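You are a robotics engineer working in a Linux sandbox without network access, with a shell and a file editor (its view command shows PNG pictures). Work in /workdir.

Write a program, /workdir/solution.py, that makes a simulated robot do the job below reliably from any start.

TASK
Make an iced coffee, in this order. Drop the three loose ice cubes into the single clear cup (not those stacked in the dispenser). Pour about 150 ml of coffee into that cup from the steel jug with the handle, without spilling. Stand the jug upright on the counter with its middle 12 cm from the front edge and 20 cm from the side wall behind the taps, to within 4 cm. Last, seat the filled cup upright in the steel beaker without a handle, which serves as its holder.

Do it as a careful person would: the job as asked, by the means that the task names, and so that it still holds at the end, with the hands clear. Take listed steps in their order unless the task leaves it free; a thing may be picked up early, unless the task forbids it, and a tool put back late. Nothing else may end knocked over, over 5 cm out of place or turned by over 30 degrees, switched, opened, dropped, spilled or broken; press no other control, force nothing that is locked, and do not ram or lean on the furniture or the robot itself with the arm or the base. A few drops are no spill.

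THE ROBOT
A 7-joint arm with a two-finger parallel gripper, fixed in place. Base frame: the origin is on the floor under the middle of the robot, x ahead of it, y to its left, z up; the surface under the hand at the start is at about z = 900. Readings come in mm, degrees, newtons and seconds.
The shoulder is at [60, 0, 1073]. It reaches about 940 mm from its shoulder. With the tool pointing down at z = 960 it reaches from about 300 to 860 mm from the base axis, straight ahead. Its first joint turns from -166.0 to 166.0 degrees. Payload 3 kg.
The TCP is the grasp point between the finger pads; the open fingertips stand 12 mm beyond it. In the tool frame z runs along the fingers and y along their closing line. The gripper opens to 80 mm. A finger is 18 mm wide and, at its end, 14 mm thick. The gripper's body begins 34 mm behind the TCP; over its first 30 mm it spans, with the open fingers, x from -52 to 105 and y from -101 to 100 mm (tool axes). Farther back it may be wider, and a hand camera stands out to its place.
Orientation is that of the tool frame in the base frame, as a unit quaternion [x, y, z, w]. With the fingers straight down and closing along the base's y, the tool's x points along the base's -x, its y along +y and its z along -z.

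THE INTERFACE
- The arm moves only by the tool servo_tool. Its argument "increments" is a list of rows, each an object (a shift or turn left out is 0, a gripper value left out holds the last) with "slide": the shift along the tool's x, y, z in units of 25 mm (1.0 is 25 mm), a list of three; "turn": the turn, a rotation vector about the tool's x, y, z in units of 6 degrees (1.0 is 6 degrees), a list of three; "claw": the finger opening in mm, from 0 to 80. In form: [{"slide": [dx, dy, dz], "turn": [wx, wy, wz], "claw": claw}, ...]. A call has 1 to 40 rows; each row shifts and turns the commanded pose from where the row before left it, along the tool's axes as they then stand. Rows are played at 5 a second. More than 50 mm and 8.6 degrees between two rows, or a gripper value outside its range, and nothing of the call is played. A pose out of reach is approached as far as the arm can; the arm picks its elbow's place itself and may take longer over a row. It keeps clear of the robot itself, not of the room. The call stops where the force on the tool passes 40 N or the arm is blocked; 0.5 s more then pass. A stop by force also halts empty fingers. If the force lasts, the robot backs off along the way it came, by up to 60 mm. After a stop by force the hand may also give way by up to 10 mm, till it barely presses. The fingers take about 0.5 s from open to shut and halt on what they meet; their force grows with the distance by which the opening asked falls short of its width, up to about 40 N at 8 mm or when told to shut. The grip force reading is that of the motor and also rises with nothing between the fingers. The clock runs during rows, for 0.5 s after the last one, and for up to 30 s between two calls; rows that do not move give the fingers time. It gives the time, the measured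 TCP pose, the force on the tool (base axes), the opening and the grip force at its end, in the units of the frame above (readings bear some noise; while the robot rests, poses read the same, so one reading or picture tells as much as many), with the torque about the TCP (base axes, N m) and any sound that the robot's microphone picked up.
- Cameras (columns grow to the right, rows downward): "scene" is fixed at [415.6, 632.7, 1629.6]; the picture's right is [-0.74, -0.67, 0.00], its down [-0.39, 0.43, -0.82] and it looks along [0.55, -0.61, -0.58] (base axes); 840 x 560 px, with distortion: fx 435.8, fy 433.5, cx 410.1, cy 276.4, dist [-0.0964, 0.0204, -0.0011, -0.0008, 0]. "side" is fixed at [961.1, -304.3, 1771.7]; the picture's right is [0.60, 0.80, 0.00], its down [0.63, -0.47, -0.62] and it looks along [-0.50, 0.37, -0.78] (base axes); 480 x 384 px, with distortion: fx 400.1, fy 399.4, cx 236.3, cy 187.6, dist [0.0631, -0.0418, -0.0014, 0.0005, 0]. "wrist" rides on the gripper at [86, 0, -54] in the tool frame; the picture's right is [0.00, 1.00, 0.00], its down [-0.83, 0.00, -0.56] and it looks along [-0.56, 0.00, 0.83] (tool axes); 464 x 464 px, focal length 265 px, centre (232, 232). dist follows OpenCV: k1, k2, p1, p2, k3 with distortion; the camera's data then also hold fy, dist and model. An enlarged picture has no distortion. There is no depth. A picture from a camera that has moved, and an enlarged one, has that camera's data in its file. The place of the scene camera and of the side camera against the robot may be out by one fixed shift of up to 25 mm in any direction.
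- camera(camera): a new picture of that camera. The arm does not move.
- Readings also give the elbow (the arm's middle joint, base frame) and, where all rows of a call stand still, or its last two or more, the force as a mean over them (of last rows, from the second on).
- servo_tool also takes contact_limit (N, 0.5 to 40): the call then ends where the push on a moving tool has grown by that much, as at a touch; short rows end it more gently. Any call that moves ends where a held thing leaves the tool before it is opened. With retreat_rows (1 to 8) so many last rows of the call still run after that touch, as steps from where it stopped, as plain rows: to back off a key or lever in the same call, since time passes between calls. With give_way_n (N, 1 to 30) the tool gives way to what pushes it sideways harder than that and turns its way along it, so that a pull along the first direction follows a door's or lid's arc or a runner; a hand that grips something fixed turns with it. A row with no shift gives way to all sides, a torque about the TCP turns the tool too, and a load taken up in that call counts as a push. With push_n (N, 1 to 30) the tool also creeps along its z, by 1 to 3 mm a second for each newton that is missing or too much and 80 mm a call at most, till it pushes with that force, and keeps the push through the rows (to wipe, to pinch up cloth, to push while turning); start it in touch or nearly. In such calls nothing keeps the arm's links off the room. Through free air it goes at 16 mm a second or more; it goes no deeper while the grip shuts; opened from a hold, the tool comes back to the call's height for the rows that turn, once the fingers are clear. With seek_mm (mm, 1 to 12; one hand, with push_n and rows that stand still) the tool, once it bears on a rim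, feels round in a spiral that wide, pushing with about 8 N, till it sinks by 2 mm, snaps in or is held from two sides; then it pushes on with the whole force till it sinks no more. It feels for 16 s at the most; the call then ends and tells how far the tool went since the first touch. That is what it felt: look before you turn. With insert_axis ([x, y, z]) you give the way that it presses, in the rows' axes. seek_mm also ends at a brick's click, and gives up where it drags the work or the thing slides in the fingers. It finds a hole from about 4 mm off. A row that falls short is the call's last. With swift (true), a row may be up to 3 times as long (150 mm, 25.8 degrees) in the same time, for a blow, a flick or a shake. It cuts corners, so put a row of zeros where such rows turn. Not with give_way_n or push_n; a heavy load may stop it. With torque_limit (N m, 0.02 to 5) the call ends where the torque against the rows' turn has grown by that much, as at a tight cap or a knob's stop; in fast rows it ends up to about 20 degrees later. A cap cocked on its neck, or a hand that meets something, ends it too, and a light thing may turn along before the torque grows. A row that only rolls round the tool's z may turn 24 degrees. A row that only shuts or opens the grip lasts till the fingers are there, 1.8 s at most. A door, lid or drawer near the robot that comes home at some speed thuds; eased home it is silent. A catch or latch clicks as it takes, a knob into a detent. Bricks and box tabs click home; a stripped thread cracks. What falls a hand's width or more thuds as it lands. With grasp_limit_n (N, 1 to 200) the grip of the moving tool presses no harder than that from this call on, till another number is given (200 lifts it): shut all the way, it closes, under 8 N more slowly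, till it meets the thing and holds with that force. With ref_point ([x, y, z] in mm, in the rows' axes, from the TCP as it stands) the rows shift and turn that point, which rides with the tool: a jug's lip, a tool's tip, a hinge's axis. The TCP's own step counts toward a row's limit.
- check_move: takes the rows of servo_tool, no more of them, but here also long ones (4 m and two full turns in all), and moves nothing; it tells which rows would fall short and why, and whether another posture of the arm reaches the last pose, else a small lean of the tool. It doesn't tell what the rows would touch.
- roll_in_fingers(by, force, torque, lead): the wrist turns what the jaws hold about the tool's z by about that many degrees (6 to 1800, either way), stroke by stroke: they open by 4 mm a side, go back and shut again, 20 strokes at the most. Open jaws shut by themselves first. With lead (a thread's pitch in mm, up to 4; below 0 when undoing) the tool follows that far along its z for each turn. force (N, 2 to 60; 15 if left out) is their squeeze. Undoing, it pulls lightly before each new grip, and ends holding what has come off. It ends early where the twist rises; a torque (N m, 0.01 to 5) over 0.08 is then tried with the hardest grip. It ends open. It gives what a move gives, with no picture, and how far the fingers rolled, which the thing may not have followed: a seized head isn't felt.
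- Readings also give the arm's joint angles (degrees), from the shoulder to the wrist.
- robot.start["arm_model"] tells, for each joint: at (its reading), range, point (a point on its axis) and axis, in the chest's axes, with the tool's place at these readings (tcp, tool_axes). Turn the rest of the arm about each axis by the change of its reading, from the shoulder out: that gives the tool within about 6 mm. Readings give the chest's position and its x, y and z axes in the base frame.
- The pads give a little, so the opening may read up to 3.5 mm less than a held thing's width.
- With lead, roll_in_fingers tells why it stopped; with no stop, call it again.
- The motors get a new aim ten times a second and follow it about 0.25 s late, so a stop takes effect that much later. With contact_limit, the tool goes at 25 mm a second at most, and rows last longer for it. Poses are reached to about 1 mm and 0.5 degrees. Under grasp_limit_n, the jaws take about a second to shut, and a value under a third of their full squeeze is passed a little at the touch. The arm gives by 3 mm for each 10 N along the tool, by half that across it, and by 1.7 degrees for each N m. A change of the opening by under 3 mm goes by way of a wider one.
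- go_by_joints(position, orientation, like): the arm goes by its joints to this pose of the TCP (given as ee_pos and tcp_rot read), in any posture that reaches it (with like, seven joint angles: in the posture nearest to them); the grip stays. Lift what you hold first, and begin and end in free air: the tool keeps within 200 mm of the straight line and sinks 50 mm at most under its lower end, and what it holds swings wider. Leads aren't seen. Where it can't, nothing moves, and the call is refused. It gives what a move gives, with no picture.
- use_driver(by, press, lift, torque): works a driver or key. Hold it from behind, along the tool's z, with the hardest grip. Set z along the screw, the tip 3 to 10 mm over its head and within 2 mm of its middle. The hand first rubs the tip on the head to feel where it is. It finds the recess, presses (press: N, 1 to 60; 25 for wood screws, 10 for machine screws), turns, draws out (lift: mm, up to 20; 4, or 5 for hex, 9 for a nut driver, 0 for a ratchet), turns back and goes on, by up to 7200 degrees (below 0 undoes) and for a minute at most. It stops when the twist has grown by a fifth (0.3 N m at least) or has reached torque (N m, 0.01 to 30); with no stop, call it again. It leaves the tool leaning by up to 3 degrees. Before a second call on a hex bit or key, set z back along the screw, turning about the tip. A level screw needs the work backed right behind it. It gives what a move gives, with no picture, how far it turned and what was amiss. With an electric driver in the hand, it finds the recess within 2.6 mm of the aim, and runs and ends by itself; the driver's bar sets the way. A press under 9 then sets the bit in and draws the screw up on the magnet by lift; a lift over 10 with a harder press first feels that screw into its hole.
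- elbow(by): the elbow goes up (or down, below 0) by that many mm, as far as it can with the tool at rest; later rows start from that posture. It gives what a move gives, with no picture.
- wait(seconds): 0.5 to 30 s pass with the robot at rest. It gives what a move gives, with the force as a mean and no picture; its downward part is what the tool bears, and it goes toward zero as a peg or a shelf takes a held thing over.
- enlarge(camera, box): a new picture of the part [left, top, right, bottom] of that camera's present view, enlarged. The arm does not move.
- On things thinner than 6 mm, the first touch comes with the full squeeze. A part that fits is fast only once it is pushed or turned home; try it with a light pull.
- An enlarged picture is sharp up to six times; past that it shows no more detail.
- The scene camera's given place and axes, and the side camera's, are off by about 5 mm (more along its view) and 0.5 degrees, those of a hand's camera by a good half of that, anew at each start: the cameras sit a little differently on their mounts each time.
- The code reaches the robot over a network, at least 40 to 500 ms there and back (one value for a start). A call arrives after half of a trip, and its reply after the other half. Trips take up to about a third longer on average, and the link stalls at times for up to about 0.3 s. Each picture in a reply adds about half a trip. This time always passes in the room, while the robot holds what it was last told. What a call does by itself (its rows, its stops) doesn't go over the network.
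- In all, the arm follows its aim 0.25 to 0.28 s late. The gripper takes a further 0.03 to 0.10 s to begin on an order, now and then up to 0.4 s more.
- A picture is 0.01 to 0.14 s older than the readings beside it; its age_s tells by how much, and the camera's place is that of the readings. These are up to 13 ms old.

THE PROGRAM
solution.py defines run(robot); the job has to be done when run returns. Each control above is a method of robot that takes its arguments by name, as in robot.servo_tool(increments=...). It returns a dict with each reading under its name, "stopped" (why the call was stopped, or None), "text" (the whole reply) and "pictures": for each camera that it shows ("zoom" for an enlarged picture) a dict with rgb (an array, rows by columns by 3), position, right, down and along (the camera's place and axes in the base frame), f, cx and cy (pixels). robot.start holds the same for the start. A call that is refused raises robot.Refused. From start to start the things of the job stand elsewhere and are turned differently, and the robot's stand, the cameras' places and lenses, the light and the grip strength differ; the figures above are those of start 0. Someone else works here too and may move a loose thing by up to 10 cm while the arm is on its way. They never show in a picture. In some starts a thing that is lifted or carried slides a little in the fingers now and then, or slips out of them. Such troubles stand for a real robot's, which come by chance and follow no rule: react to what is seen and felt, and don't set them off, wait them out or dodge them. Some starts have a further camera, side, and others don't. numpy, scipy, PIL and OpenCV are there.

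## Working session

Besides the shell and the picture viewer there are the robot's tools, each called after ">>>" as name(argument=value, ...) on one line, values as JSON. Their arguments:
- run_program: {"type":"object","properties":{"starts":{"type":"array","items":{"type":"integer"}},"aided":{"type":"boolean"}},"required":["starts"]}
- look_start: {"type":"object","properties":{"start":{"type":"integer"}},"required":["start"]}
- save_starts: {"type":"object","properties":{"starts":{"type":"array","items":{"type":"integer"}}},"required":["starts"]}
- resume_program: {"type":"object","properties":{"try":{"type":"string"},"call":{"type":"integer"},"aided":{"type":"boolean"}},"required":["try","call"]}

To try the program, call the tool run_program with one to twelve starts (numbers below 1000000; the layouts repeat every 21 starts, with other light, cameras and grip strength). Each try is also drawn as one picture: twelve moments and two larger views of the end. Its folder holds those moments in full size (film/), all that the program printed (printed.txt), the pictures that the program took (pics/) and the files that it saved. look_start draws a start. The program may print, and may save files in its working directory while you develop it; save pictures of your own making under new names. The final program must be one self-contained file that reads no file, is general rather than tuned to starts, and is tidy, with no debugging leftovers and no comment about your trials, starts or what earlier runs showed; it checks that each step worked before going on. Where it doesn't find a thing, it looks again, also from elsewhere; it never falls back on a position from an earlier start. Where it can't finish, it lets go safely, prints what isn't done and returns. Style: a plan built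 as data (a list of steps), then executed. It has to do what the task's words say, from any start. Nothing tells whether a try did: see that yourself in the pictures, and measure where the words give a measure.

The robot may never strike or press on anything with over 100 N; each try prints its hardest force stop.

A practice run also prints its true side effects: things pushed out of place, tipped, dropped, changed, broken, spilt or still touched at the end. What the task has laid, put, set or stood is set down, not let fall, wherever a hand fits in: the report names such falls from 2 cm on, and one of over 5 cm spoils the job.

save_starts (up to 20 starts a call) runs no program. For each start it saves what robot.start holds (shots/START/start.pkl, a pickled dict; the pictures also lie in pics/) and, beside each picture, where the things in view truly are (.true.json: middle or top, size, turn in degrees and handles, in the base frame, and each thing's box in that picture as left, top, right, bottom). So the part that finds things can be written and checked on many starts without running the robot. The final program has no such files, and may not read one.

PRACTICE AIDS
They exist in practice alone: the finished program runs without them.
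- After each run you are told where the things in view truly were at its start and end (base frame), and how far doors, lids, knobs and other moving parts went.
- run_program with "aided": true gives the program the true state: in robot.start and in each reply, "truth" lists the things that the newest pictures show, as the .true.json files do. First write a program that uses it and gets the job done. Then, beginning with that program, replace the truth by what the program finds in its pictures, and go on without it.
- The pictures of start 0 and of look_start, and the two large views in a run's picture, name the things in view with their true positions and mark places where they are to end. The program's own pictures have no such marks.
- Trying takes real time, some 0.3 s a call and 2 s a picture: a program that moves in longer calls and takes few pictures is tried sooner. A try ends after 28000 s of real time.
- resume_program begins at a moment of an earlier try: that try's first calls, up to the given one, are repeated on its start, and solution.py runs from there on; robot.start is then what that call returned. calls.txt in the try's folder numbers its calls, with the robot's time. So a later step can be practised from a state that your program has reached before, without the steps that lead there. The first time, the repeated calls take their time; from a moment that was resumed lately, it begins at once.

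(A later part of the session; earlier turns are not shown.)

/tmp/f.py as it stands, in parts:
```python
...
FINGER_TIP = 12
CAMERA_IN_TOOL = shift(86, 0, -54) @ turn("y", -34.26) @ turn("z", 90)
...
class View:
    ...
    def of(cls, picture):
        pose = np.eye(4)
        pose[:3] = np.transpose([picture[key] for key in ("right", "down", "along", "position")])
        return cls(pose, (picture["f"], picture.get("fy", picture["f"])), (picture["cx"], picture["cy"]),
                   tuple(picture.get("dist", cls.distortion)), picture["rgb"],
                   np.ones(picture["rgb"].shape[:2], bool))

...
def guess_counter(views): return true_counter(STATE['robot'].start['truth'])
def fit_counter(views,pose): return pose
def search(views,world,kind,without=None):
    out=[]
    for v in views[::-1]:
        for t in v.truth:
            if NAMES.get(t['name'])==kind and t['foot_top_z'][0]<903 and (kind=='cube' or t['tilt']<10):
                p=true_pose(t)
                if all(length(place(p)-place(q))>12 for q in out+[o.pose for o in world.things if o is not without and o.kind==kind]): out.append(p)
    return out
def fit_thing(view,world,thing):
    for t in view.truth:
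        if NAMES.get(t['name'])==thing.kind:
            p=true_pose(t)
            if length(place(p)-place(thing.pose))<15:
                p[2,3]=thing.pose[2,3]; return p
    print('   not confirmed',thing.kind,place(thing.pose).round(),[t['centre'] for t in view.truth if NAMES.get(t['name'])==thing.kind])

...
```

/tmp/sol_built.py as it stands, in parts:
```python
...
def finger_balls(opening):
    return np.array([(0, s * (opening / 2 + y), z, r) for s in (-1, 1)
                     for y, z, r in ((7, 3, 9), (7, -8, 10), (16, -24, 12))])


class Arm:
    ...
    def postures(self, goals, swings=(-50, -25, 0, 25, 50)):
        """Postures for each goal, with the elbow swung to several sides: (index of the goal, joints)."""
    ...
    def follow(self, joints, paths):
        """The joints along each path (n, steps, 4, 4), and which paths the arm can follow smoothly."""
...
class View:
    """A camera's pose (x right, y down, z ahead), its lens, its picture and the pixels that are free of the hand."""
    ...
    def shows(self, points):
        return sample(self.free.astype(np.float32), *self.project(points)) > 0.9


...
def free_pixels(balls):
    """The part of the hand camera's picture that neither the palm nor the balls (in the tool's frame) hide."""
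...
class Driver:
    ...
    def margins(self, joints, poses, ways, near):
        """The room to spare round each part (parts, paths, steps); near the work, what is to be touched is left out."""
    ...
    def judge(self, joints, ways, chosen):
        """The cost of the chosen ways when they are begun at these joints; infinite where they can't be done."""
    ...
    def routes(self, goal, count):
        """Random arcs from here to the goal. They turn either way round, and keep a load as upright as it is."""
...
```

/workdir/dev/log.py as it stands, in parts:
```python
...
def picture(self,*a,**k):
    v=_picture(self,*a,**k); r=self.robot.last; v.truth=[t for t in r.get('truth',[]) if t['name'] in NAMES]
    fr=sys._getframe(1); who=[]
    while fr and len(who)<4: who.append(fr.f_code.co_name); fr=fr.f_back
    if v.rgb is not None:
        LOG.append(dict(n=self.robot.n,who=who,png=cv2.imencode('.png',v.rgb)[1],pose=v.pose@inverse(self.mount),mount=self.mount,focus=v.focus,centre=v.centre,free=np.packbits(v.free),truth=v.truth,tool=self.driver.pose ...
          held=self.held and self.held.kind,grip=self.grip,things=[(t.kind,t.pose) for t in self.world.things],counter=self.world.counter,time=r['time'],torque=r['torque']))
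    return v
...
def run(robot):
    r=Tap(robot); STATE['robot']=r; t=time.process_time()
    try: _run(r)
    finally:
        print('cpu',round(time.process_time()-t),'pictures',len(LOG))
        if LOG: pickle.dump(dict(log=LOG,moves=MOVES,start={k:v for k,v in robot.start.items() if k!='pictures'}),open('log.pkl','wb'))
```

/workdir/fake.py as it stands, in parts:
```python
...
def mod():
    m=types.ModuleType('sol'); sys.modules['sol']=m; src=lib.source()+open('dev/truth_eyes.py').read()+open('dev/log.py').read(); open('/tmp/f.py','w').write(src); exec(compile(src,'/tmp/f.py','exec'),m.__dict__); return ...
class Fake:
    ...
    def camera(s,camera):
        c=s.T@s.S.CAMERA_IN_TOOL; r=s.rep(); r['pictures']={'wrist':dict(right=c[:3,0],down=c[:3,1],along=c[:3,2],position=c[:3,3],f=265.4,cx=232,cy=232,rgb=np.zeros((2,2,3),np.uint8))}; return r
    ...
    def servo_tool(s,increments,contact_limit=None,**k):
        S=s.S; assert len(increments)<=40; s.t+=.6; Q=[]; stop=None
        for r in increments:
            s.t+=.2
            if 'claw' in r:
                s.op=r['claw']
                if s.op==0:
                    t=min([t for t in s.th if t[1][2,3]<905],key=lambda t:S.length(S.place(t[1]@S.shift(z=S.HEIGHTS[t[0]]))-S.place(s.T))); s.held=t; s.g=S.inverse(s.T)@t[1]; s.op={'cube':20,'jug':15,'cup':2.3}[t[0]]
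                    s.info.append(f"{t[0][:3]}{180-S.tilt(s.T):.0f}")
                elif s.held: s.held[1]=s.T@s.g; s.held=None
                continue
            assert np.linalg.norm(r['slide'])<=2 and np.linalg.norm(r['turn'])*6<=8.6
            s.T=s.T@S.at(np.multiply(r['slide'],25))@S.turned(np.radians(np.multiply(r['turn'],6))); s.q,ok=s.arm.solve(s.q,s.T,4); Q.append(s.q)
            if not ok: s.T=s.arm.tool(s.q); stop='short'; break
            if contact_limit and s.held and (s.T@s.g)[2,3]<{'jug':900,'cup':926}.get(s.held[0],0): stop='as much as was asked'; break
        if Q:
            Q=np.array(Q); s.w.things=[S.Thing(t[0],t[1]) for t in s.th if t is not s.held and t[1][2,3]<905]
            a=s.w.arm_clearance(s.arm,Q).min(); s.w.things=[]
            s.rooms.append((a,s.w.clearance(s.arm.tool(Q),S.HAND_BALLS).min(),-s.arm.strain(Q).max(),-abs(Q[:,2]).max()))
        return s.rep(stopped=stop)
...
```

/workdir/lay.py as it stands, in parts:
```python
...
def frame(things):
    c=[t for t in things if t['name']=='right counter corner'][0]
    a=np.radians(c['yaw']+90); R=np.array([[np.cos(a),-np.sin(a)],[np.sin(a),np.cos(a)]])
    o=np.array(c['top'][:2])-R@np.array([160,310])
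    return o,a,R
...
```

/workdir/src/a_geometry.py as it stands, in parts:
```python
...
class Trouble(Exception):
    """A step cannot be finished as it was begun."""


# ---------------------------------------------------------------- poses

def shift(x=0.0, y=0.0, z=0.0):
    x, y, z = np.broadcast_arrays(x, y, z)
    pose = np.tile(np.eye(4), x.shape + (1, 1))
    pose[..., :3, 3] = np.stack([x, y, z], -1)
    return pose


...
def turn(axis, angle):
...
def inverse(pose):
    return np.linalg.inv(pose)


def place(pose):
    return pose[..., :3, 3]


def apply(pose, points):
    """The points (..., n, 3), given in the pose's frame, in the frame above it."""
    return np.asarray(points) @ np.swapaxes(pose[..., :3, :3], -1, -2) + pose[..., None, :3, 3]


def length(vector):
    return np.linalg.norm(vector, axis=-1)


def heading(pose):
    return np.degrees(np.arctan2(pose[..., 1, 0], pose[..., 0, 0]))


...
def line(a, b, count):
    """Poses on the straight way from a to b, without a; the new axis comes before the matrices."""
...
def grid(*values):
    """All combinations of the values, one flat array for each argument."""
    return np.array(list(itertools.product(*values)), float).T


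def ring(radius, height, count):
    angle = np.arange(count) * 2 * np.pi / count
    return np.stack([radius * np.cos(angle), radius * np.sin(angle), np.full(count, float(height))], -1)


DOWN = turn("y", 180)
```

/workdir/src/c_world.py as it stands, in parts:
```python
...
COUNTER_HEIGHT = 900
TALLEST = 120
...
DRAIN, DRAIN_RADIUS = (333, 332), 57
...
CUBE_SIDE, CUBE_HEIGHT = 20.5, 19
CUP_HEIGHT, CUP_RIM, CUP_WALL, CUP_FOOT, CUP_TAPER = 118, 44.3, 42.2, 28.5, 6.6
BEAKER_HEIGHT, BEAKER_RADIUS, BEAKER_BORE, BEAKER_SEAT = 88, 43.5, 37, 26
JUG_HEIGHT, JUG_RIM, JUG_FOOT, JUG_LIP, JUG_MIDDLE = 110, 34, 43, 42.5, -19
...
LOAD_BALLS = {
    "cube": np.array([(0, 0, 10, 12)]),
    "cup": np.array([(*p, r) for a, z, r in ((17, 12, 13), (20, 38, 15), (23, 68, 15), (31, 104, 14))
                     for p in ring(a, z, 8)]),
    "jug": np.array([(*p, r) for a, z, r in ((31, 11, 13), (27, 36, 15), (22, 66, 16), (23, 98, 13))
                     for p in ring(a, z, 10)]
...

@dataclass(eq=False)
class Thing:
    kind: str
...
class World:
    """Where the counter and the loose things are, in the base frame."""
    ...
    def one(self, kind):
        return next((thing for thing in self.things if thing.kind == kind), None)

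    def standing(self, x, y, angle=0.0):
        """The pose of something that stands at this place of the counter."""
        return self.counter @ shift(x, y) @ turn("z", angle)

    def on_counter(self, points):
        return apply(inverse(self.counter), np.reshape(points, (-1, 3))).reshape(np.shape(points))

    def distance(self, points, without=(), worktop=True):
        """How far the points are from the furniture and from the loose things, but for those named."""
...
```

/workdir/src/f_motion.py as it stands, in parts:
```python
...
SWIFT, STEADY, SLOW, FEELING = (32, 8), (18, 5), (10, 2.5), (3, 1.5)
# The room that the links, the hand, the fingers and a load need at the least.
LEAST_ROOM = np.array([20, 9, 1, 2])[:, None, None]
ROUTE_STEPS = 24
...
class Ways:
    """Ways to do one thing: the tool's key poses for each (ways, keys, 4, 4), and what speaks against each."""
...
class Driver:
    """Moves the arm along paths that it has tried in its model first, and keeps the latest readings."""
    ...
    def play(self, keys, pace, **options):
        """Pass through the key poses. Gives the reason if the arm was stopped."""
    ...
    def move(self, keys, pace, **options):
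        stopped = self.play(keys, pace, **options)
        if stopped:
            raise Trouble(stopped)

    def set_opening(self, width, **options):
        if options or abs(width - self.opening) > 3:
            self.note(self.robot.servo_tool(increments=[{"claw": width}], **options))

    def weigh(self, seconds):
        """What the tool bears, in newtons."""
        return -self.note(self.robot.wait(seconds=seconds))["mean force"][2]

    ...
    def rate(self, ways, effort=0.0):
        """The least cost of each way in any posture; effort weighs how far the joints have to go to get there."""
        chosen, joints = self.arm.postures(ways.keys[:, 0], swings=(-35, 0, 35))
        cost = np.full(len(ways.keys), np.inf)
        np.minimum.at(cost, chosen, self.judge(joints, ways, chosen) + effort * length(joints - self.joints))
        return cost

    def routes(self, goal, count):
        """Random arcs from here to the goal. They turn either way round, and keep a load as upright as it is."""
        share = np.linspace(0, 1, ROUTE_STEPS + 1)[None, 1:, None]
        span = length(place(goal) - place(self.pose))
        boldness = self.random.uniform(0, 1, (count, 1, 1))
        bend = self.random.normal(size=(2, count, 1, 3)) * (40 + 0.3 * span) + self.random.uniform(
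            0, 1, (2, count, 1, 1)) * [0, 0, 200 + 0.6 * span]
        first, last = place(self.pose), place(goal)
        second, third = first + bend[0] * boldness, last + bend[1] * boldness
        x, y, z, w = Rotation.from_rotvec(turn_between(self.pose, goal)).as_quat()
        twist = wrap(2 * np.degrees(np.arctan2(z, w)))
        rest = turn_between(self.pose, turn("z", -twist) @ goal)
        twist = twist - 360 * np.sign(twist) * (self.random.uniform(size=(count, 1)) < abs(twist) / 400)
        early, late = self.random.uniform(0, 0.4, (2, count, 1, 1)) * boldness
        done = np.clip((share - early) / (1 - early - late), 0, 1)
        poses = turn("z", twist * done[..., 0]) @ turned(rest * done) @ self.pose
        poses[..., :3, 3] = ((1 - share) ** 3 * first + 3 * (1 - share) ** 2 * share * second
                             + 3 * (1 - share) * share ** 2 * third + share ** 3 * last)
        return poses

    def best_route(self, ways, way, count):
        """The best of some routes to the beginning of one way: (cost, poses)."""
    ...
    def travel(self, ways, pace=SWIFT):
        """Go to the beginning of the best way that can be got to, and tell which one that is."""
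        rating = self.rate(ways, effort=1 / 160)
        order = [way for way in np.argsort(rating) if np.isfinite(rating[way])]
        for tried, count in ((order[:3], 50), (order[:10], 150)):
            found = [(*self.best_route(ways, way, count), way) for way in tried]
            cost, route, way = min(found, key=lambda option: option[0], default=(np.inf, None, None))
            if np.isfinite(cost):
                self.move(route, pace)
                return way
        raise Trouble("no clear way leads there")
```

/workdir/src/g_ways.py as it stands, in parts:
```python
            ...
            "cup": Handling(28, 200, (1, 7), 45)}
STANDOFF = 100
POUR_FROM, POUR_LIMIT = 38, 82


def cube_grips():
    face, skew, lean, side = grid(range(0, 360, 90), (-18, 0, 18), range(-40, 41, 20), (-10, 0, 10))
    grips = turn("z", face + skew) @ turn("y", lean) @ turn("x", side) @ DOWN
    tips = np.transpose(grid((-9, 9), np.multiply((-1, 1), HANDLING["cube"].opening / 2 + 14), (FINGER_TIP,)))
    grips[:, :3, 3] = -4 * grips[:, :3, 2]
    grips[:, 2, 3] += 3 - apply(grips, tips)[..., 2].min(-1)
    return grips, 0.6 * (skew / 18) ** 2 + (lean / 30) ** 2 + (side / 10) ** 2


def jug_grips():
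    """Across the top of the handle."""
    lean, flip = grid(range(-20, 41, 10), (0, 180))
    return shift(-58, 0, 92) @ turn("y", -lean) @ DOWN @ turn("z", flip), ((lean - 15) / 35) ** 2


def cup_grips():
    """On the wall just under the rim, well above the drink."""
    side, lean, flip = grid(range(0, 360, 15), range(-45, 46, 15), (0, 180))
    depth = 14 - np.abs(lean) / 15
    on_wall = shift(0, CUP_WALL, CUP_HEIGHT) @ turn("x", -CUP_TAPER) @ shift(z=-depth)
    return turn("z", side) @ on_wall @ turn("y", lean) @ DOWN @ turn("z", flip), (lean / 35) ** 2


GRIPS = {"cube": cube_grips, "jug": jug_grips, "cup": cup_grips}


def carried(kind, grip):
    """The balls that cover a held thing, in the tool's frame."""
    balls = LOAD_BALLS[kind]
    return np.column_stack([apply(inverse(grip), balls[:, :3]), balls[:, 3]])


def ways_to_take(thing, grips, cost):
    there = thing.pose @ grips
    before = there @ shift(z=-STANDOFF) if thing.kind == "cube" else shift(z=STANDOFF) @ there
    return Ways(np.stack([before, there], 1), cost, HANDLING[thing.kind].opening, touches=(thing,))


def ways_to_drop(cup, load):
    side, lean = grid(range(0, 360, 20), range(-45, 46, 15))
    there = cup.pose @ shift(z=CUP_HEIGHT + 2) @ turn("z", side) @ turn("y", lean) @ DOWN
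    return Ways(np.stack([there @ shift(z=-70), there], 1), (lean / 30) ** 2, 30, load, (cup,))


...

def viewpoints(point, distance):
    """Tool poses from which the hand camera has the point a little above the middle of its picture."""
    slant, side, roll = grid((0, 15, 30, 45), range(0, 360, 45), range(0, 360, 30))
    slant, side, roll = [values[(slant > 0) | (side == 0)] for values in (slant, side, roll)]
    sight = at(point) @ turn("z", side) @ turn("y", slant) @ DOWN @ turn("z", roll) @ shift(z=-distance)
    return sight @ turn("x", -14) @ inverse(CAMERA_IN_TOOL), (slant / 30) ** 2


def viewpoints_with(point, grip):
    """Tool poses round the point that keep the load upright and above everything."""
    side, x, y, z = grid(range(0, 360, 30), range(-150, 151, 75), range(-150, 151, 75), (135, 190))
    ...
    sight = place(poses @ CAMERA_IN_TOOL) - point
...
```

View /workdir/v/a.png

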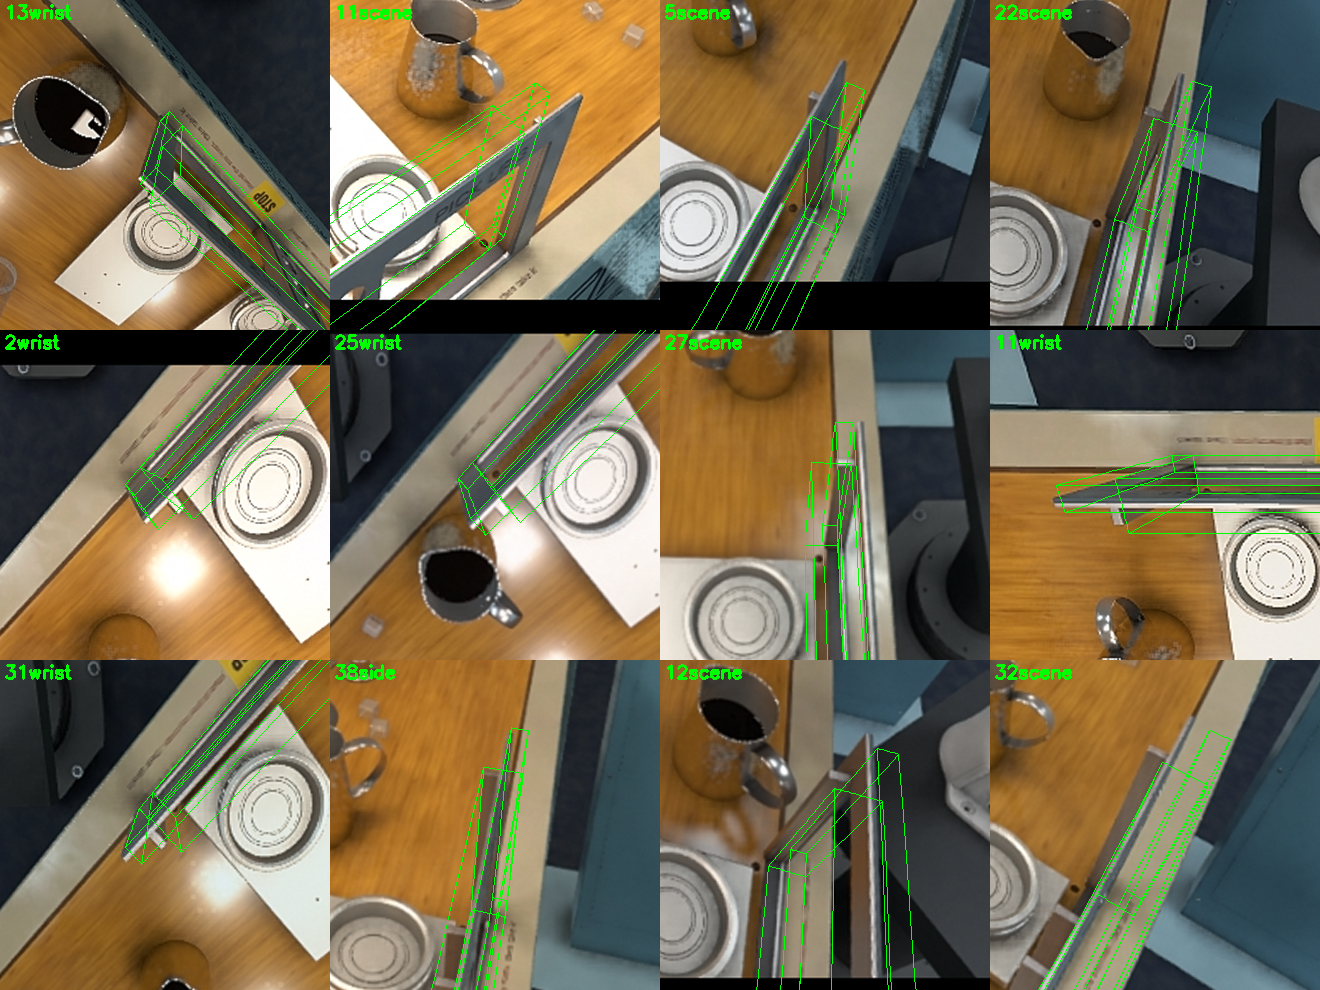

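```bash
cd /workdir; python3 - <<'E'
p='src/f_motion.py'; s=open(p).read()
s=s.replace("np.array([20, 9, 1, 2])","np.array([17, 7, 1, 2])")
s=s.replace('raise Trouble("no clear way leads there")','raise NoWay("no clear way leads there")')
open(p,'w').write(s)
p='src/a_geometry.py'; s=open(p).read()
s=s.replace('''as it was begun."""
''','''as it was begun."""


class NoWay(Trouble):
    """The arm has no room for what was asked."""
''')
open(p,'w').write(s)
p='src/g_ways.py'; s=open(p).read()
a=s.index('@dataclass\nclass Handling'); b=s.index('def ways_to_drop')
s=s[:a]+'''STANDOFF = 100
POUR_FROM, POUR_LIMIT = 38, 80


@dataclass
class Grips:
    """A family of grips, and what speaks against each."""
    poses: np.ndarray
    cost: np.ndarray
    opening: float       # of the fingers, before the grip and after it
    widths: tuple        # the openings that show the thing to be held
    squeeze: float = 200
    lift: int = 45


def cube_grips(opening=42):
    face, skew, lean, side = grid(range(0, 360, 90), (-24, -12, 0, 12, 24), range(-40, 41, 20), (-10, 0, 10))
    poses = turn("z", face + skew) @ turn("y", lean) @ turn("x", side) @ DOWN
    tips = np.transpose(grid((-9, 9), (-opening / 2 - 14, opening / 2 + 14), (FINGER_TIP,)))
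    poses[:, :3, 3] = -4 * poses[:, :3, 2]
    poses[:, 2, 3] += 3 - apply(poses, tips)[..., 2].min(-1)
    cost = (skew / 22) ** 2 + (lean / 30) ** 2 + (side / 10) ** 2
    return Grips(poses, cost, opening, widths=(14, 30), squeeze=15, lift=STANDOFF)


def handle_grips():
    """Across the top of the jug's handle."""
    lean, flip = grid(range(-20, 41, 10), (0, 180))
    return Grips(shift(-58, 0, 92) @ turn("y", -lean) @ DOWN @ turn("z", flip), ((lean - 15) / 45) ** 2, 46, (10, 20))


def rim_grips(sides, leans, radius, height, taper):
    """On a vessel's wall just under its rim, well above what is in it."""
    side, lean, flip = grid(sides, leans, (0, 180))
    on_wall = shift(0, radius, height) @ turn("x", -taper) @ shift(z=np.abs(lean) / 15 - 14)
    return Grips(turn("z", side) @ on_wall @ turn("y", lean) @ DOWN @ turn("z", flip), (lean / 35) ** 2, 28, (1, 7))


CUBE_GRIPS, HANDLE_GRIPS = cube_grips(), handle_grips()
CUP_SIDES = range(0, 360, 15)
CUP_GRIPS = rim_grips(CUP_SIDES, range(-45, 46, 15), CUP_WALL, CUP_HEIGHT, CUP_TAPER)
JUG_RIM_GRIPS = rim_grips((-20, 0, 20, 40, 140, 160, 180, 200), (-15, 0, 15), JUG_RIM, JUG_HEIGHT, JUG_TAPER)


@dataclass
class Hold:
    """A thing in the fingers."""
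    thing: Thing
    grip: np.ndarray
    family: Grips

    def balls(self):
        """The balls that cover it, in the tool's frame."""
        balls = LOAD_BALLS[self.thing.kind]
        return np.column_stack([apply(inverse(self.grip), balls[:, :3]), balls[:, 3]])


def ways_to_take(thing, grips, prospects=0.0):
    there = thing.pose @ grips.poses
    before = there @ shift(z=-STANDOFF) if thing.kind == "cube" else shift(z=STANDOFF) @ there
    return Ways(np.stack([before, there], 1), grips.cost + prospects, grips.opening, touches=(thing,))


def ways_to_drop(hold, cup):
    side, lean = grid(range(0, 360, 20), range(-45, 46, 15))
    there = cup.pose @ shift(z=CUP_HEIGHT + 2) @ turn("z", side) @ turn("y", lean) @ DOWN
    return Ways(np.stack([there @ shift(z=-70), there], 1), (lean / 30) ** 2, 30, hold.balls(), (cup,))


def pouring(angle):
    """The jug's pose at this tilt, in a frame at the cup's foot: its lip low over the cup, its belly clear."""
    behind = np.interp(angle, (0, POUR_FROM), (72, 13))
    above = 11 + 31 / np.tan(np.radians(np.maximum(angle, POUR_FROM)))
    return shift(-behind, 0, CUP_HEIGHT + above) @ turn("y", angle) @ shift(-JUG_LIP, 0, -JUG_HEIGHT)


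def ways_to_pour(hold, cup):
    sides = turn("z", np.arange(0, 360, 10))[:, None]
    keys = cup.pose @ sides @ pouring(np.array([0, POUR_FROM / 2, POUR_FROM, 50, 63, POUR_LIMIT - 4])) @ hold.grip
    return Ways(keys, np.zeros(len(keys)), 15, hold.balls(), touches=(hold.thing,), split=2)


def ways_to_set(hold, poses, cost=0.0, height=50, into=None):
    """Straight down from this height to one of the poses, and up again with open fingers."""
    keys = np.stack([shift(z=height) @ poses, poses, shift(z=STANDOFF) @ poses], 1) @ hold.grip
    return Ways(keys, np.zeros(len(keys)) + cost, hold.family.opening, hold.balls(), (hold.thing, into), split=3)


def ways_to_stand(hold, world, goal):
    """The goal comes to lie between the middle of the jug's body and that of the whole jug."""
    return ways_to_set(hold, world.standing(*goal, np.arange(0, 360, 15)) @ shift(-JUG_MIDDLE / 2))


def ways_to_seat(hold, beaker):
    seats = beaker.pose @ shift(z=BEAKER_SEAT) @ turn("z", np.arange(0, 360, 10))
    return ways_to_set(hold, seats, height=BEAKER_HEIGHT - BEAKER_SEAT + 25, into=beaker)


def free_places(world, thing, goal, turns=(0,)):
    """Poses on bare worktop with room all round, and away from the jug's goal."""
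    x, y, angle = grid(range(150, 481, 55), range(290, 601, 50), turns)
    poses = world.standing(x, y, angle)
    room = world.distance(place(poses @ shift(z=15)), without=(thing,), worktop=False)
    return poses[(room > 85) & (np.hypot(x - DRAIN[0], y - DRAIN[1]) > DRAIN_RADIUS + 50)
                 & (np.hypot(x - goal[0], y - goal[1]) > 180)]


'''+s[s.index('def viewpoints(point'):]
open(p,'w').write(s)
E
sed -i 's/^JUG_HEIGHT, JUG_RIM, JUG_FOOT, JUG_LIP, JUG_MIDDLE = .*/JUG_HEIGHT, JUG_RIM, JUG_FOOT, JUG_TAPER, JUG_LIP, JUG_MIDDLE = 110, 34, 43, -4.7, 42.5, -19/' src/c_world.py
cat > src/h_job.py <<'E'


# ---------------------------------------------------------------- the job

JUG_GOAL = (120, 200)
SURVEY_SPOTS = [(170, 440), (160, 200), (400, 420), (560, 470), (520, 700), (330, 560)]
HEIGHTS = {"cube": CUBE_HEIGHT, "cup": CUP_HEIGHT, "jug": JUG_HEIGHT, "beaker": BEAKER_HEIGHT}
ML_PER_NEWTON, ML_PER_DEGREE = 102, 9.5
EASY, HOPELESS = 6.5, 15  # costs of taking the jug and pouring from it


class Job:
    """The steps of the job. Each may be begun anew after a trouble, and goes on from what is already done."""

    def __init__(self, robot):
        self.robot = robot
        self.world = World(None, unseen=TALLEST)
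        self.driver = Driver(robot, self.world)
        self.mount = np.eye(4)
        self.survey_views = []
        self.hold = None
        self.way_out = []
        self.full_weight, self.poured = None, 0.0

    # ------------------------------------------------------------ looking

    def load(self):
        return self.hold.balls() if self.hold else None

    def free_of_hand(self):
        balls = finger_balls(self.driver.opening)
        return free_pixels(np.concatenate([balls, self.load()]) if self.hold else balls)

    def picture(self):
        view = View.of(self.robot.camera(camera="wrist")["pictures"]["wrist"])
        view.pose, view.free = view.pose @ self.mount, self.free_of_hand()
        return view

    def look_at(self, point, distance, radius, earlier=()):
        """A picture that shows the circle round the point, taken from elsewhere than the earlier ones."""
        poses, cost = viewpoints_with(point, self.hold.grip) if self.carries_vessel() else viewpoints(point, distance)
        cameras = poses @ CAMERA_IN_TOOL
        circles = apply(inverse(cameras), point + np.concatenate([ring(radius, 0, 12), ring(radius / 2, 0, 4)]))
        cost = cost + 8 * (1 - View(np.eye(4), free=self.free_of_hand()).shows(circles).mean(-1))
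        for view in earlier:
            cost = cost + 3 * np.exp(-(length(place(cameras) - place(view.pose)) / 110) ** 2)
        best = np.argsort(cost)[:240]
        self.travel(Ways(poses[best, None], cost[best], self.driver.opening, self.load()))
        return self.picture()

    def survey(self, cubes):
        """Find the counter, then the loose things on it."""
        world = self.world
        if world.counter is None:
            world.counter = guess_counter([View.of(picture) for picture in self.robot.start["pictures"].values()])
        for spot in SURVEY_SPOTS:
            self.survey_views.append(self.look_at(place(world.standing(*spot)), 400, 110, self.survey_views))
        world.counter = fit_counter(self.survey_views, world.counter)
        world.things = []
        for kind, count in (("beaker", 1), ("jug", 1), ("cup", 1), ("cube", cubes)):
            found = search(self.survey_views, world, kind)[:count]
            if len(found) < count:
                raise Trouble(f"a {kind} isn't to be seen")
            world.things += [Thing(kind, pose) for pose in found]
        world.unseen = 0

    def confirm(self, view, thing):
        """Correct the thing's place by a picture. Gives how far it was out, or None if it isn't there."""
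        pose = fit_thing(view, self.world, thing)
        if pose is None:
            return None
        error, thing.pose = length(place(pose) - place(thing.pose)), pose
        return error

    def find_again(self, thing):
        """Look for a thing from several sides, first round the place where it was."""
        world, views = self.world, []
        around = place(thing.pose) * (1, 1, 0) + (0, 0, COUNTER_HEIGHT + HEIGHTS[thing.kind] / 2)
        world.unseen = TALLEST
        for points in ([around] * 3, [place(world.standing(*spot)) for spot in SURVEY_SPOTS]):
            for point in points:
                views.append(self.look_at(point, 370, 120, views))
            found = search(views, world, thing.kind, without=thing)
            if found:
                thing.pose, world.unseen = found[0], 0
                return
        raise Trouble(f"the {thing.kind} isn't to be seen")

    def inspect(self, thing):
        """Measure a thing from close by, and find it again if it has been moved."""
        for _ in range(3):
            view = self.look_at(place(thing.pose @ shift(z=HEIGHTS[thing.kind])), 210, 60)
            if self.confirm(view, thing) is not None:
                return
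            self.find_again(thing)
        raise Trouble(f"the {thing.kind} isn't where it seemed to be")

    def expect(self, thing):
        """A last look before the hand closes in."""
        error = self.confirm(self.picture(), thing)
        if error is None or error > 12:
            raise Trouble(f"the {thing.kind} is no longer where it was")

    # ------------------------------------------------------------ holding

    def carries_vessel(self):
        return self.hold is not None and self.hold.thing.kind != "cube"

    def travel(self, ways):
        way = self.driver.travel(ways, STEADY if self.carries_vessel() else SWIFT)
        self.check_hold()
        return way

    def has_lost_hold(self):
        return self.hold is not None and not self.hold.family.widths[0] < self.driver.opening < self.hold.family.widths[1]

    def check_hold(self):
        if self.has_lost_hold():
            raise Trouble(f"the {self.hold.thing.kind} isn't in the fingers")

    def leave(self):
        """Go back out of the narrow place that the hand is in."""
        way_out, self.way_out = self.way_out, []
        if len(way_out):
            self.driver.move(way_out, SLOW if self.carries_vessel() else STEADY)

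    def take(self, thing, grips, prospects=0.0):
        """Grip a thing and lift it. prospects is, for each grip, what it will cost in the steps to come."""
        driver = self.driver
        driver.set_opening(grips.opening)
        way = self.travel(ways_to_take(thing, grips, prospects))
        self.expect(thing)
        before, there = ways_to_take(thing, grips).keys[way]
        self.way_out = [before]
        driver.move(line(before, there, 4)[0], STEADY)
        driver.move(there, FEELING, contact_limit=3.5)
        driver.set_opening(0, grasp_limit_n=grips.squeeze)
        self.world.things.remove(thing)
        self.hold = Hold(thing, inverse(thing.pose) @ driver.pose, grips)
        self.check_hold()
        driver.move(line(there, before, STANDOFF)[grips.lift - 1], SLOW)
        self.check_hold()
        self.way_out = []

    def let_go(self, opening=None):
        """Open the fingers. Gives the thing, as standing under the place where it was held."""
        hold, self.hold = self.hold, None
        pose = self.driver.pose @ inverse(hold.grip)
        hold.thing.pose = shift(*place(pose)[:2], COUNTER_HEIGHT) @ turn("z", heading(pose))
        self.driver.set_opening(opening or hold.family.opening)
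        return hold.thing

    def set_down(self, keys, slack=25):
        """Lower the held thing until it is borne, no more than slack above its place, and let go of it."""
        driver = self.driver
        above, there, clear = keys
        self.way_out = [above]
        driver.move(above, SLOW)
        touched = driver.play(shift(z=-15) @ there, FEELING, contact_limit=4)
        self.check_hold()
        if not touched or place(driver.pose)[2] > place(there)[2] + slack:
            raise Trouble(f"the {self.hold.thing.kind} doesn't come to rest at its place")
        self.way_out = [clear]
        self.world.things.append(self.let_go())
        self.leave()

    def put_aside(self):
        """Set the held thing down where it came from, or else at a free place."""
        thing = self.hold.thing
        places = np.concatenate([thing.pose[None], free_places(self.world, thing, JUG_GOAL)])
        poses = (places[:, None] @ turn("z", np.arange(0, 360, 60))).reshape(-1, 4, 4)
        ways = ways_to_set(self.hold, poses, length(place(poses) - place(thing.pose)) / 150)
        self.set_down(ways.keys[self.travel(ways)])

    def recover(self, trouble):
        """After a trouble: note a lost load, get the hand into the clear, and give up a grip that leads nowhere."""
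        if self.has_lost_hold():
            self.world.things.append(self.let_go())
        self.leave()
        if self.hold and isinstance(trouble, NoWay):
            self.put_aside()

    # ------------------------------------------------------------ the steps

    def drop_cube(self):
        driver, cup = self.driver, self.world.one("cup")
        if not self.hold:
            cubes = [thing for thing in self.world.things if thing.kind == "cube"]
            cube = min(cubes, key=lambda cube: driver.rate(ways_to_take(cube, CUBE_GRIPS)).min())
            self.inspect(cube)
            self.take(cube, CUBE_GRIPS)
        self.inspect(cup)
        way = self.travel(ways_to_drop(self.hold, cup))
        self.expect(cup)
        before, there = ways_to_drop(self.hold, cup).keys[way]
        self.way_out = [before]
        driver.move(line(before, there, 2), SLOW)
        self.check_hold()
        self.let_go(30)
        self.leave()

    def taking_costs(self):
        """For each grip on the handle, the cost of taking the jug where it stands."""
        return np.minimum(self.driver.rate(ways_to_take(self.world.one("jug"), HANDLE_GRIPS)), HOPELESS)

    def pouring_costs(self, grips):
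        """For each of these grips, the cost of pouring into the cup where it stands."""
        jug, cup = self.world.one("jug"), self.world.one("cup")
        return np.minimum([self.driver.rate(ways_to_pour(Hold(jug, grip, HANDLE_GRIPS), cup)).min()
                           for grip in grips], HOPELESS)

    def better_places(self, thing, turns, cost):
        """Free poses for the thing, and what cost() would be with the thing at each."""
        home, poses, costs = thing.pose, free_places(self.world, thing, JUG_GOAL, turns), []
        for thing.pose in poses:
            costs.append(cost() + length(place(thing.pose) - place(home)) / 300)
        thing.pose = home
        return poses, np.array(costs)

    def make_room(self):
        """Shift the cup, or else the jug, if the arm couldn't well take the jug and pour as they stand.

        Gives the cost of the pour for each grip on the handle.
        """
        cup, jug = self.world.one("cup"), self.world.one("jug")
        for shifts in range(3):
            self.inspect(jug)
            taking, pours = self.taking_costs(), self.pouring_costs(HANDLE_GRIPS.poses)
            if (taking + pours).min() < EASY or shifts == 2:
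                return np.where(pours < HOPELESS, pours, np.inf)
            few = np.concatenate([flip + 2 * np.argsort(taking[flip::2])[:1] for flip in (0, 1)])
            for_cup = self.better_places(cup, (0,), lambda: min(taking[few] + self.pouring_costs(HANDLE_GRIPS.poses[few])))
            for_jug = self.better_places(jug, range(0, 360, 60), lambda: min(self.taking_costs() + pours) + 1.5)
            if for_cup[1].min() < for_jug[1].min():
                poses, costs = for_cup
                self.shift_thing(cup, CUP_GRIPS, (poses[:, None] @ turn("z", np.arange(0, 360, 45))).reshape(-1, 4, 4),
                                 np.repeat(costs, 8))
            else:
                self.shift_thing(jug, JUG_RIM_GRIPS, *for_jug)

    def shift_thing(self, thing, grips, poses, costs):
        best = np.argsort(costs)[:40]
        self.inspect(thing)
        self.take(thing, grips)
        ways = ways_to_set(self.hold, poses[best], 2 * costs[best])
        self.set_down(ways.keys[self.travel(ways)])
        self.inspect(thing)

    def standing_costs(self, goal):
        jug = self.world.one("jug")
        return np.array([self.driver.rate(ways_to_stand(Hold(jug, grip, HANDLE_GRIPS), self.world, goal)).min()
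                         for grip in HANDLE_GRIPS.poses])

    def pour(self, amount):
        driver = self.driver
        if self.hold and self.hold.family is not HANDLE_GRIPS:
            self.put_aside()
        if not self.hold:
            prospects = self.make_room() + self.standing_costs(JUG_GOAL)
            self.take(self.world.one("jug"), HANDLE_GRIPS, prospects)
        if self.full_weight is None:
            self.full_weight = driver.weigh(20)
        cup = self.world.one("cup")
        self.inspect(cup)
        ways = ways_to_pour(self.hold, cup)
        keys = ways.keys[self.travel(ways)]
        over_cup = keys[0] @ inverse(pouring(0) @ self.hold.grip)
        self.way_out = keys[2::-1]
        driver.move(keys[:3], SLOW)
        angle = POUR_FROM
        while True:
            self.poured = (self.full_weight - driver.weigh(2 if self.poured < amount - 55 else 10)) * ML_PER_NEWTON
            self.check_hold()
            if self.poured > amount - 5 or angle >= POUR_LIMIT:
                break
            angle += min(4, 0.8 * (amount - self.poured) / ML_PER_DEGREE)
            driver.move(over_cup @ pouring(angle) @ self.hold.grip, FEELING)
            self.way_out = over_cup @ pouring(np.linspace(angle, 0, 12)[1:]) @ self.hold.grip
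            driver.weigh(1.5)
        self.leave()
        self.poured = (self.full_weight - driver.weigh(15)) * ML_PER_NEWTON
        print(f"poured {self.poured:.0f} ml")
        if self.poured < amount - 18:
            raise Trouble("too little coffee has been poured")

    def stand_jug(self, goal):
        if not self.hold:
            self.inspect(self.world.one("jug"))
            self.take(self.world.one("jug"), HANDLE_GRIPS, self.standing_costs(goal))
        jug, ways = self.hold.thing, ways_to_stand(self.hold, self.world, goal)
        self.set_down(ways.keys[self.travel(ways)])
        self.inspect(jug)
        if length(self.world.on_counter(place(jug.pose @ shift(JUG_MIDDLE / 2)))[:2] - goal) > 25:
            raise Trouble("the jug stands beside its place")

    def seat_cup(self):
        beaker = self.world.one("beaker")
        if not self.hold:
            cup = self.world.one("cup")
            self.inspect(beaker)
            self.inspect(cup)
            one_side = CUP_GRIPS.poses[:len(CUP_GRIPS.poses) // len(CUP_SIDES)]
            seating = [self.driver.rate(ways_to_seat(Hold(cup, grip, CUP_GRIPS), beaker)).min() for grip in one_side]
            self.take(cup, CUP_GRIPS, np.tile(seating, len(CUP_SIDES)))
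        self.inspect(beaker)
        way = self.travel(ways_to_seat(self.hold, beaker))
        self.expect(beaker)
        self.set_down(ways_to_seat(self.hold, beaker).keys[way], slack=12)

    def give_up(self):
        pass


# ---------------------------------------------------------------- the plan

@dataclass
class Step:
    what: str
    action: callable
    arguments: tuple = ()


COFFEE_ML, CUBES, ATTEMPTS = 150, 3, 5
PLAN = [
    Step("find the things", Job.survey, (CUBES,)),
    *[Step(f"drop ice cube {number + 1} into the cup", Job.drop_cube) for number in range(CUBES)],
    Step("pour the coffee", Job.pour, (COFFEE_ML,)),
    Step("stand the jug at its place", Job.stand_jug, (JUG_GOAL,)),
    Step("seat the cup in the beaker", Job.seat_cup),
]


def carry_out(job, step):
    trouble = None
    for _ in range(ATTEMPTS):
        try:
            if trouble:
                job.recover(trouble)
            step.action(job, *step.arguments)
            return True
        except (Trouble, job.robot.Refused) as error:
            trouble = error
            print(f"{step.what}: {trouble}")
    return False


def run(robot):
    job = Job(robot)
    for number, step in enumerate(PLAN):
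        if not carry_out(job, step):
            job.give_up()
            print("not done:", "; ".join(left.what for left in PLAN[number:]))
            return
        print("done:", step.what)
E
sed -i 's/held=self.held and self.held.kind,grip=self.grip,/held=self.hold and self.hold.thing.kind,grip=self.hold and self.hold.grip,/' dev/log.py
sed -i "s/s.op={'cube':20,'jug':15,'cup':2.3}\[t\[0\]\]/s.op={'cube':20,'jug':15 if np.hypot(*(S.inverse(t[1])@s.T)[:2,3])>45 else 2,'cup':2.3}[t[0]]/; s/{'jug':900,'cup':926}.get(s.held\[0\],0)/(926 if s.held[0]=='cup' and any(t[0]=='beaker' and np.hypot(*(t[1]-s.T@s.g)[:2,3])<9 for t in s.th) else 900)/" fake.py
export OMP_NUM_THREADS=1; (timeout 560 python3 fake.py $(seq 0 2 20) > /tmp/o1 2>&1 & timeout 560 python3 fake.py $(seq 1 2 20) > /tmp/o2 2>&1; wait); cat /tmp/o1 /tmp/o2 | cut -c1-260
```

```text
0 t 359 cpu 15 pictures 31 rooms [ 37.   22.7  -0.1 -51.9] cub0 cub20 cub10 cup7 jug20 cup7 []
2 t 368 cpu 13 pictures 31 rooms [ 42.2  27.5  -0.5 -44.9] cub0 cub20 cub22 cup7 jug10 cup45 []
4 t 325 cpu 10 pictures 27 rooms [ 39.1  19.9  -0.3 -27.3] cub0 cub20 cub22 jug0 cup7 []
6 t 330 cpu 10 pictures 27 rooms [ 47.2  18.6  -0.2 -73.8] cub0 cub0 cub10 jug10 cup7 []
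8 t 323 cpu 11 pictures 27 rooms [ 41.   11.3  -0.9 -36.1] cub0 cub22 cub20 jug10 cup7 []
10 t 323 cpu 11 pictures 27 rooms [ 28.   22.2  -0.2 -37.3] cub0 cub20 cub20 jug10 cup16 []
12 t 473 cpu 22 pictures 40 rooms [ 46.2  33.1  -0.4 -36.6] cub0 cub0 cub0 jug16 jug40 jug40 jug40 jug40 cup16 ['pour the coffee: no clear way leads there', 'pour the coffee: no clear way leads there', 'pour the coffee: no clear way leads there']
14 t 333 cpu 13 pictures 27 rooms [ 49.2  23.   -0.4 -51.2] cub0 cub20 cub20 jug30 cup7 []
16 t 326 cpu 11 pictures 27 rooms [ 39.2  35.9  -0.4 -33.3] cub20 cub0 cub0 jug30 cup31 []
18 t 394 cpu 18 pictures 33 rooms [ 38.5  22.9  -0.8 -36.7] cub0 cub0 cub20 cup7 jug20 jug10 cup7 ['stand the jug at its place: no clear way leads there']
20 t 363 cpu 15 pictures 31 rooms [ 34.7  20.1  -0.3 -76.1] cub0 cub0 cub22 jug16 jug0 cup31 []
1 t 365 cpu 13 pictures 31 rooms [ 29.4  33.6  -0.1 -27.4] cub0 cub0 cub20 cup16 jug30 cup7 []
3 t 331 cpu 10 pictures 27 rooms [ 21.3  19.7  -0.3 -79. ] cub0 cub0 cub20 jug30 cup31 []
5 t 320 cpu 10 pictures 27 rooms [ 35.7  23.3  -0.2 -39.5] cub20 cub10 cub22 jug30 cup45 []
7 t 364 cpu 13 pictures 31 rooms [ 25.3  23.1  -0.3 -65.9] cub0 cub0 cub22 cup7 jug40 cup7 []
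9 t 358 cpu 14 pictures 31 rooms [ 39.9  12.2  -0.3 -61.2] cub0 cub20 cub22 jug16 jug20 cup7 []
11 t 330 cpu 10 pictures 27 rooms [ 45.3  23.   -0.1 -37.9] cub0 cub0 cub20 jug10 cup7 []
13 t 427 cpu 18 pictures 42 rooms [ 30.6  16.2  -0.2 -59.5] cub0 cub0 cub22 jug20 cup31 cup31 cup31 cup31 cup31 ['seat the cup in the beaker: no clear way leads there', 'seat the cup in the beaker: no clear way leads there', 'seat the cup in the beaker: no cle
15 t 339 cpu 12 pictures 27 rooms [ 47.1  23.   -0.3 -56. ] cub0 cub20 cub20 jug20 cup7 []
17 t 368 cpu 15 pictures 31 rooms [ 37.6  23.   -0.4 -72.6] cub0 cub20 cub20 cup31 jug40 cup7 []
19 t 369 cpu 17 pictures 31 rooms [ 32.7  23.   -0.5 -62.3] cub10 cub0 cub20 jug5 jug0 cup31 []
```

```bash
cd /workdir; cat > t12.py <<'E'
import fake,numpy as np,sys,types,io,contextlib
for a in sys.argv[1:]:
    i,j=(list(map(int,a.split(':')))+[0])[:2]
    S=fake.mod(); f=fake.Fake(S,i,j); S.pickle=types.SimpleNamespace(dump=lambda *a:0); tr=S.Driver.travel; P=lambda *a:print(*a,file=sys.stderr)
    def travel(self,ways,pace):
        try: return tr(self,ways,pace)
        except S.NoWay:
            r=self.rate(ways,1/160); o=np.argsort(r)[:3]; P(a,sys._getframe(2).f_code.co_name,'q',self.joints.round(),'n ok',np.isfinite(r).sum(),r[o].round(1),'here',self.margins(self.joints[None,None],self.pose[None,None],ways,False).ravel().round())
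            for w in o[np.isfinite(r[o])]:
                ch,q=self.arm.postures(ways.keys[[w],0],(-35,0,35)); P('  post',q.round().tolist(),self.judge(q,ways,np.full(len(q),w)).round(1))
                R=self.routes(ways.keys[w,0],150); T,ok=self.arm.follow(self.joints,R); m=self.margins(T[ok],R[ok],ways,False)
                if ok.any(): P('  smooth',ok.sum(),'best margins',m.min(-1).max(-1).round(),'end',np.median(m[...,-1],1).round(),np.median(T[ok,-1],0).round(),'judge ok',np.isfinite(self.judge(T[ok,-1],ways,np.full(ok.sum(),w))).sum())
            raise SystemExit
    S.Driver.travel=travel
    try:
        with contextlib.redirect_stdout(io.StringIO()): S.run(f)
    except SystemExit: pass
E
OMP_NUM_THREADS=1 python3 t12.py 12 13 18
```

```text
12 pour q [ 50.   3.   0. 106.  43.  63.  92.] n ok 1 [4.2 inf inf] here [ 53.  64. 131. 102.]
  post [[60.0, 54.0, 34.0, 49.0, -63.0, 100.0, -66.0], [76.0, 50.0, -1.0, 51.0, -38.0, 92.0, -72.0], [95.0, 55.0, -41.0, 52.0, -7.0, 86.0, -82.0]] [3.6 2.9 3.1]
13 seat_cup q [-21.  44. -41.  54.  58.  91.  99.] n ok 6 [1.5 1.6 1.6] here [ 76. 154. 148.  91.]
  post [[-47.0, 51.0, 35.0, 48.0, -51.0, 68.0, -112.0], [-30.0, 47.0, -2.0, 50.0, -21.0, 61.0, -120.0], [-11.0, 52.0, -40.0, 50.0, 13.0, 60.0, -132.0]] [0.2 0.  0.2]
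  post [[-50.0, 50.0, 35.0, 52.0, -47.0, 62.0, -123.0], [-31.0, 45.0, -1.0, 54.0, -16.0, 55.0, -132.0], [-12.0, 51.0, -39.0, 54.0, 18.0, 55.0, -145.0]] [0.1 0.  0.2]
  post [[-52.0, 50.0, 36.0, 52.0, -43.0, 57.0, -135.0], [-33.0, 45.0, -1.0, 54.0, -10.0, 51.0, -145.0], [-13.0, 51.0, -38.0, 54.0, 24.0, 53.0, -158.0]] [0.1 0.  0.2]
18 stand_jug q [   2.   60.   -2.   33.  -13.   74. -131.] n ok 22 [0.9 1.  1. ] here [ 23.  69. 115.  27.]
  post [[-62.0, -17.0, 36.0, 139.0, -12.0, 56.0, -80.0], [-28.0, -13.0, 4.0, 139.0, -22.0, 59.0, -72.0], [5.0, -15.0, -28.0, 138.0, -31.0, 62.0, -66.0]] [0.2 0.  0.1]
  smooth 62 best margins [ 66.  61. 109.  23.] end [ 77.  66. 129.  46.] [ -5. -14. -19. 138. -28.  61. -68.] judge ok 62
  post [[-63.0, -18.0, 37.0, 141.0, -12.0, 50.0, -94.0], [-29.0, -14.0, 4.0, 140.0, -24.0, 53.0, -86.0], [3.0, -15.0, -27.0, 139.0, -33.0, 56.0, -79.0]] [0.2 0.1 0.1]
  smooth 73 best margins [43. 26. 50. 30.] end [ 81.  48. 119.  46.] [ -8. -14. -17. 140. -30.  55. -81.] judge ok 73
  post [[-62.0, -16.0, 36.0, 138.0, -11.0, 62.0, -67.0], [-27.0, -13.0, 3.0, 137.0, -20.0, 65.0, -59.0], [6.0, -15.0, -29.0, 136.0, -27.0, 68.0, -53.0]] [0.2 0.  0.1]
  smooth 51 best margins [48. 55. 70. 14.] end [ 71.  84. 129.  46.] [ -4. -14. -19. 137. -25.  66. -55.] judge ok 51
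```

```bash
cd /workdir; python3 - <<'E'
p='src/f_motion.py'; s=open(p).read()
a=s.index('    def routes('); b=s.index('        x, y, z, w = Rotation')
s=s[:a]+'''    def at_ease(self, point, reach=450, rise=200):
        """A point on the way from the shoulder to this one where the hand can turn freely."""
        away = (point - self.arm.shoulder) * (1, 1, 0)
        return self.arm.shoulder + away / length(away)[..., None] * reach + np.multiply(rise, (0, 0, 1))

    def routes(self, goal, count):
        """Random arcs from here to the goal. They turn either way round, and keep a load as upright as it is."""
        share = np.linspace(0, 1, ROUTE_STEPS + 1)[None, 1:, None]
        first, last = place(self.pose), place(goal)
        span = length(last - first)
        boldness = self.random.uniform(0, 1, (count, 1, 1))
        second, third = [end + boldness * (self.random.normal(size=(count, 1, 3)) * (30 + 0.25 * span)
                                           + self.random.uniform(0, 150 + 0.5 * span, (count, 1, 1)) * (0, 0, 1)
                                           + self.random.uniform(0, 1.2, (count, 1, 1)) ** 2 * (self.at_ease(end) - end))
                         for end in (first, last)]
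'''+s[b:]
a=s.index('    def travel(')
s=s[:a]+'''    def travel(self, ways, pace, detours=2):
        """Go to the beginning of the best way that can be got to, and tell which one that is."""
        rating = self.rate(ways, effort=1 / 160)
        order = [way for way in np.argsort(rating) if np.isfinite(rating[way])]
        for tried, count in ((order[:3], 60), (order[:8], 150)):
            found = [(*self.best_route(ways, way, count), way) for way in tried]
            cost, route, way = min(found, key=lambda option: option[0], default=(np.inf, None, None))
            if np.isfinite(cost):
                self.move(route, pace)
                return way
        if not order or not detours:
            raise NoWay("no clear way leads there")
        stops = np.tile(ways.keys[order[:4], :1], (6, 1, 1, 1, 1))
        for stop, (reach, rise) in zip(stops, itertools.product((350, 450, 550), (120, 300))):
            stop[..., :3, 3] = self.at_ease(place(stop), reach, rise)
        stops = stops.reshape(-1, 1, 4, 4)
        self.travel(Ways(stops, self.random.uniform(0, 2, len(stops)), ways.opening, ways.load), pace, 0)
        return self.travel(ways, pace, detours - 1)
'''
open(p,'w').write(s)
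E
export OMP_NUM_THREADS=1; (timeout 560 python3 fake.py 12 18 $(for i in $(seq 0 2 20); do echo $i:1 $i:2; done) > /tmp/o1 2>&1 & timeout 560 python3 fake.py 13 $(for i in $(seq 1 2 20); do echo $i:1 $i:2; done) > /tmp/o2 2>&1; wait); cat /tmp/o1 /tmp/o2 | grep -v '\[\]$' | cut -c1-300; cat /tmp/o1 /tmp/o2 | wc -l
```

```text
0:1 t 375 cpu 18 pictures 31 rooms [  20.5   14.4   -0.9 -118.9] cub20 cub20 cub10 jug40 cup16 ['drop ice cube 3 into the cup: no clear way leads there', 'drop ice cube 3 into the cup: no clear way leads there', 'drop ice cube 3 into the cup: no clear way leads there']
12:1 t 393 cpu 21 pictures 33 rooms [ 18.9  23.   -0.4 -32.7] cub0 cub20 cub0 cup16 jug20 jug10 cup7 ['stand the jug at its place: no clear way leads there']
12:2 t 375 cpu 17 pictures 29 rooms [ 18.2  13.2  -0.5 -69. ] cub0 cub10 cub20 jug20 jug10 cup7 ['stand the jug at its place: no clear way leads there']
14:1 t 101 cpu 8 pictures 19 rooms [ 48.9  20.6  -0.3 -55.7] cub20 cub0 ['drop ice cube 3 into the cup: no clear way leads there', 'drop ice cube 3 into the cup: no clear way leads there', 'drop ice cube 3 into the cup: no clear way leads there']
18:1 t 95 cpu 8 pictures 19 rooms [ 43.5  23.   -0.  -22. ] cub0 cub20 ['drop ice cube 3 into the cup: no clear way leads there', 'drop ice cube 3 into the cup: no clear way leads there', 'drop ice cube 3 into the cup: no clear way leads there']
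1:2 t 434 cpu 21 pictures 36 rooms [ 23.4  21.8  -0.5 -64.2] cub0 cub20 cub22 jug5 jug20 jug20 jug0 cup16 ['pour the coffee: no clear way leads there', 'stand the jug at its place: no clear way leads there']
3:2 t 372 cpu 13 pictures 30 rooms [ 23.   19.2  -0.2 -47.4] cub0 cub20 cub20 jug0 jug0 cup16 ['pour the coffee: no clear way leads there']
7:1 t 507 cpu 35 pictures 63 rooms [ 38.   13.8  -0.3 -80.5] cub0 cub20 cub22 cup45 cup16 cup16 cup16 cup16 cup16 cup16 cup16 cup16 cup16 ['pour the coffee: no clear way leads there', 'pour the coffee: no clear way leads there', 'pour the coffee: no clear way leads there']
17:2 t 146 cpu 14 pictures 19 rooms [ 42.2  42.9  -0.1 -39.5] cub0 cub0 ['drop ice cube 3 into the cup: no clear way leads there', 'drop ice cube 3 into the cup: no clear way leads there', 'drop ice cube 3 into the cup: no clear way leads there']
45
```

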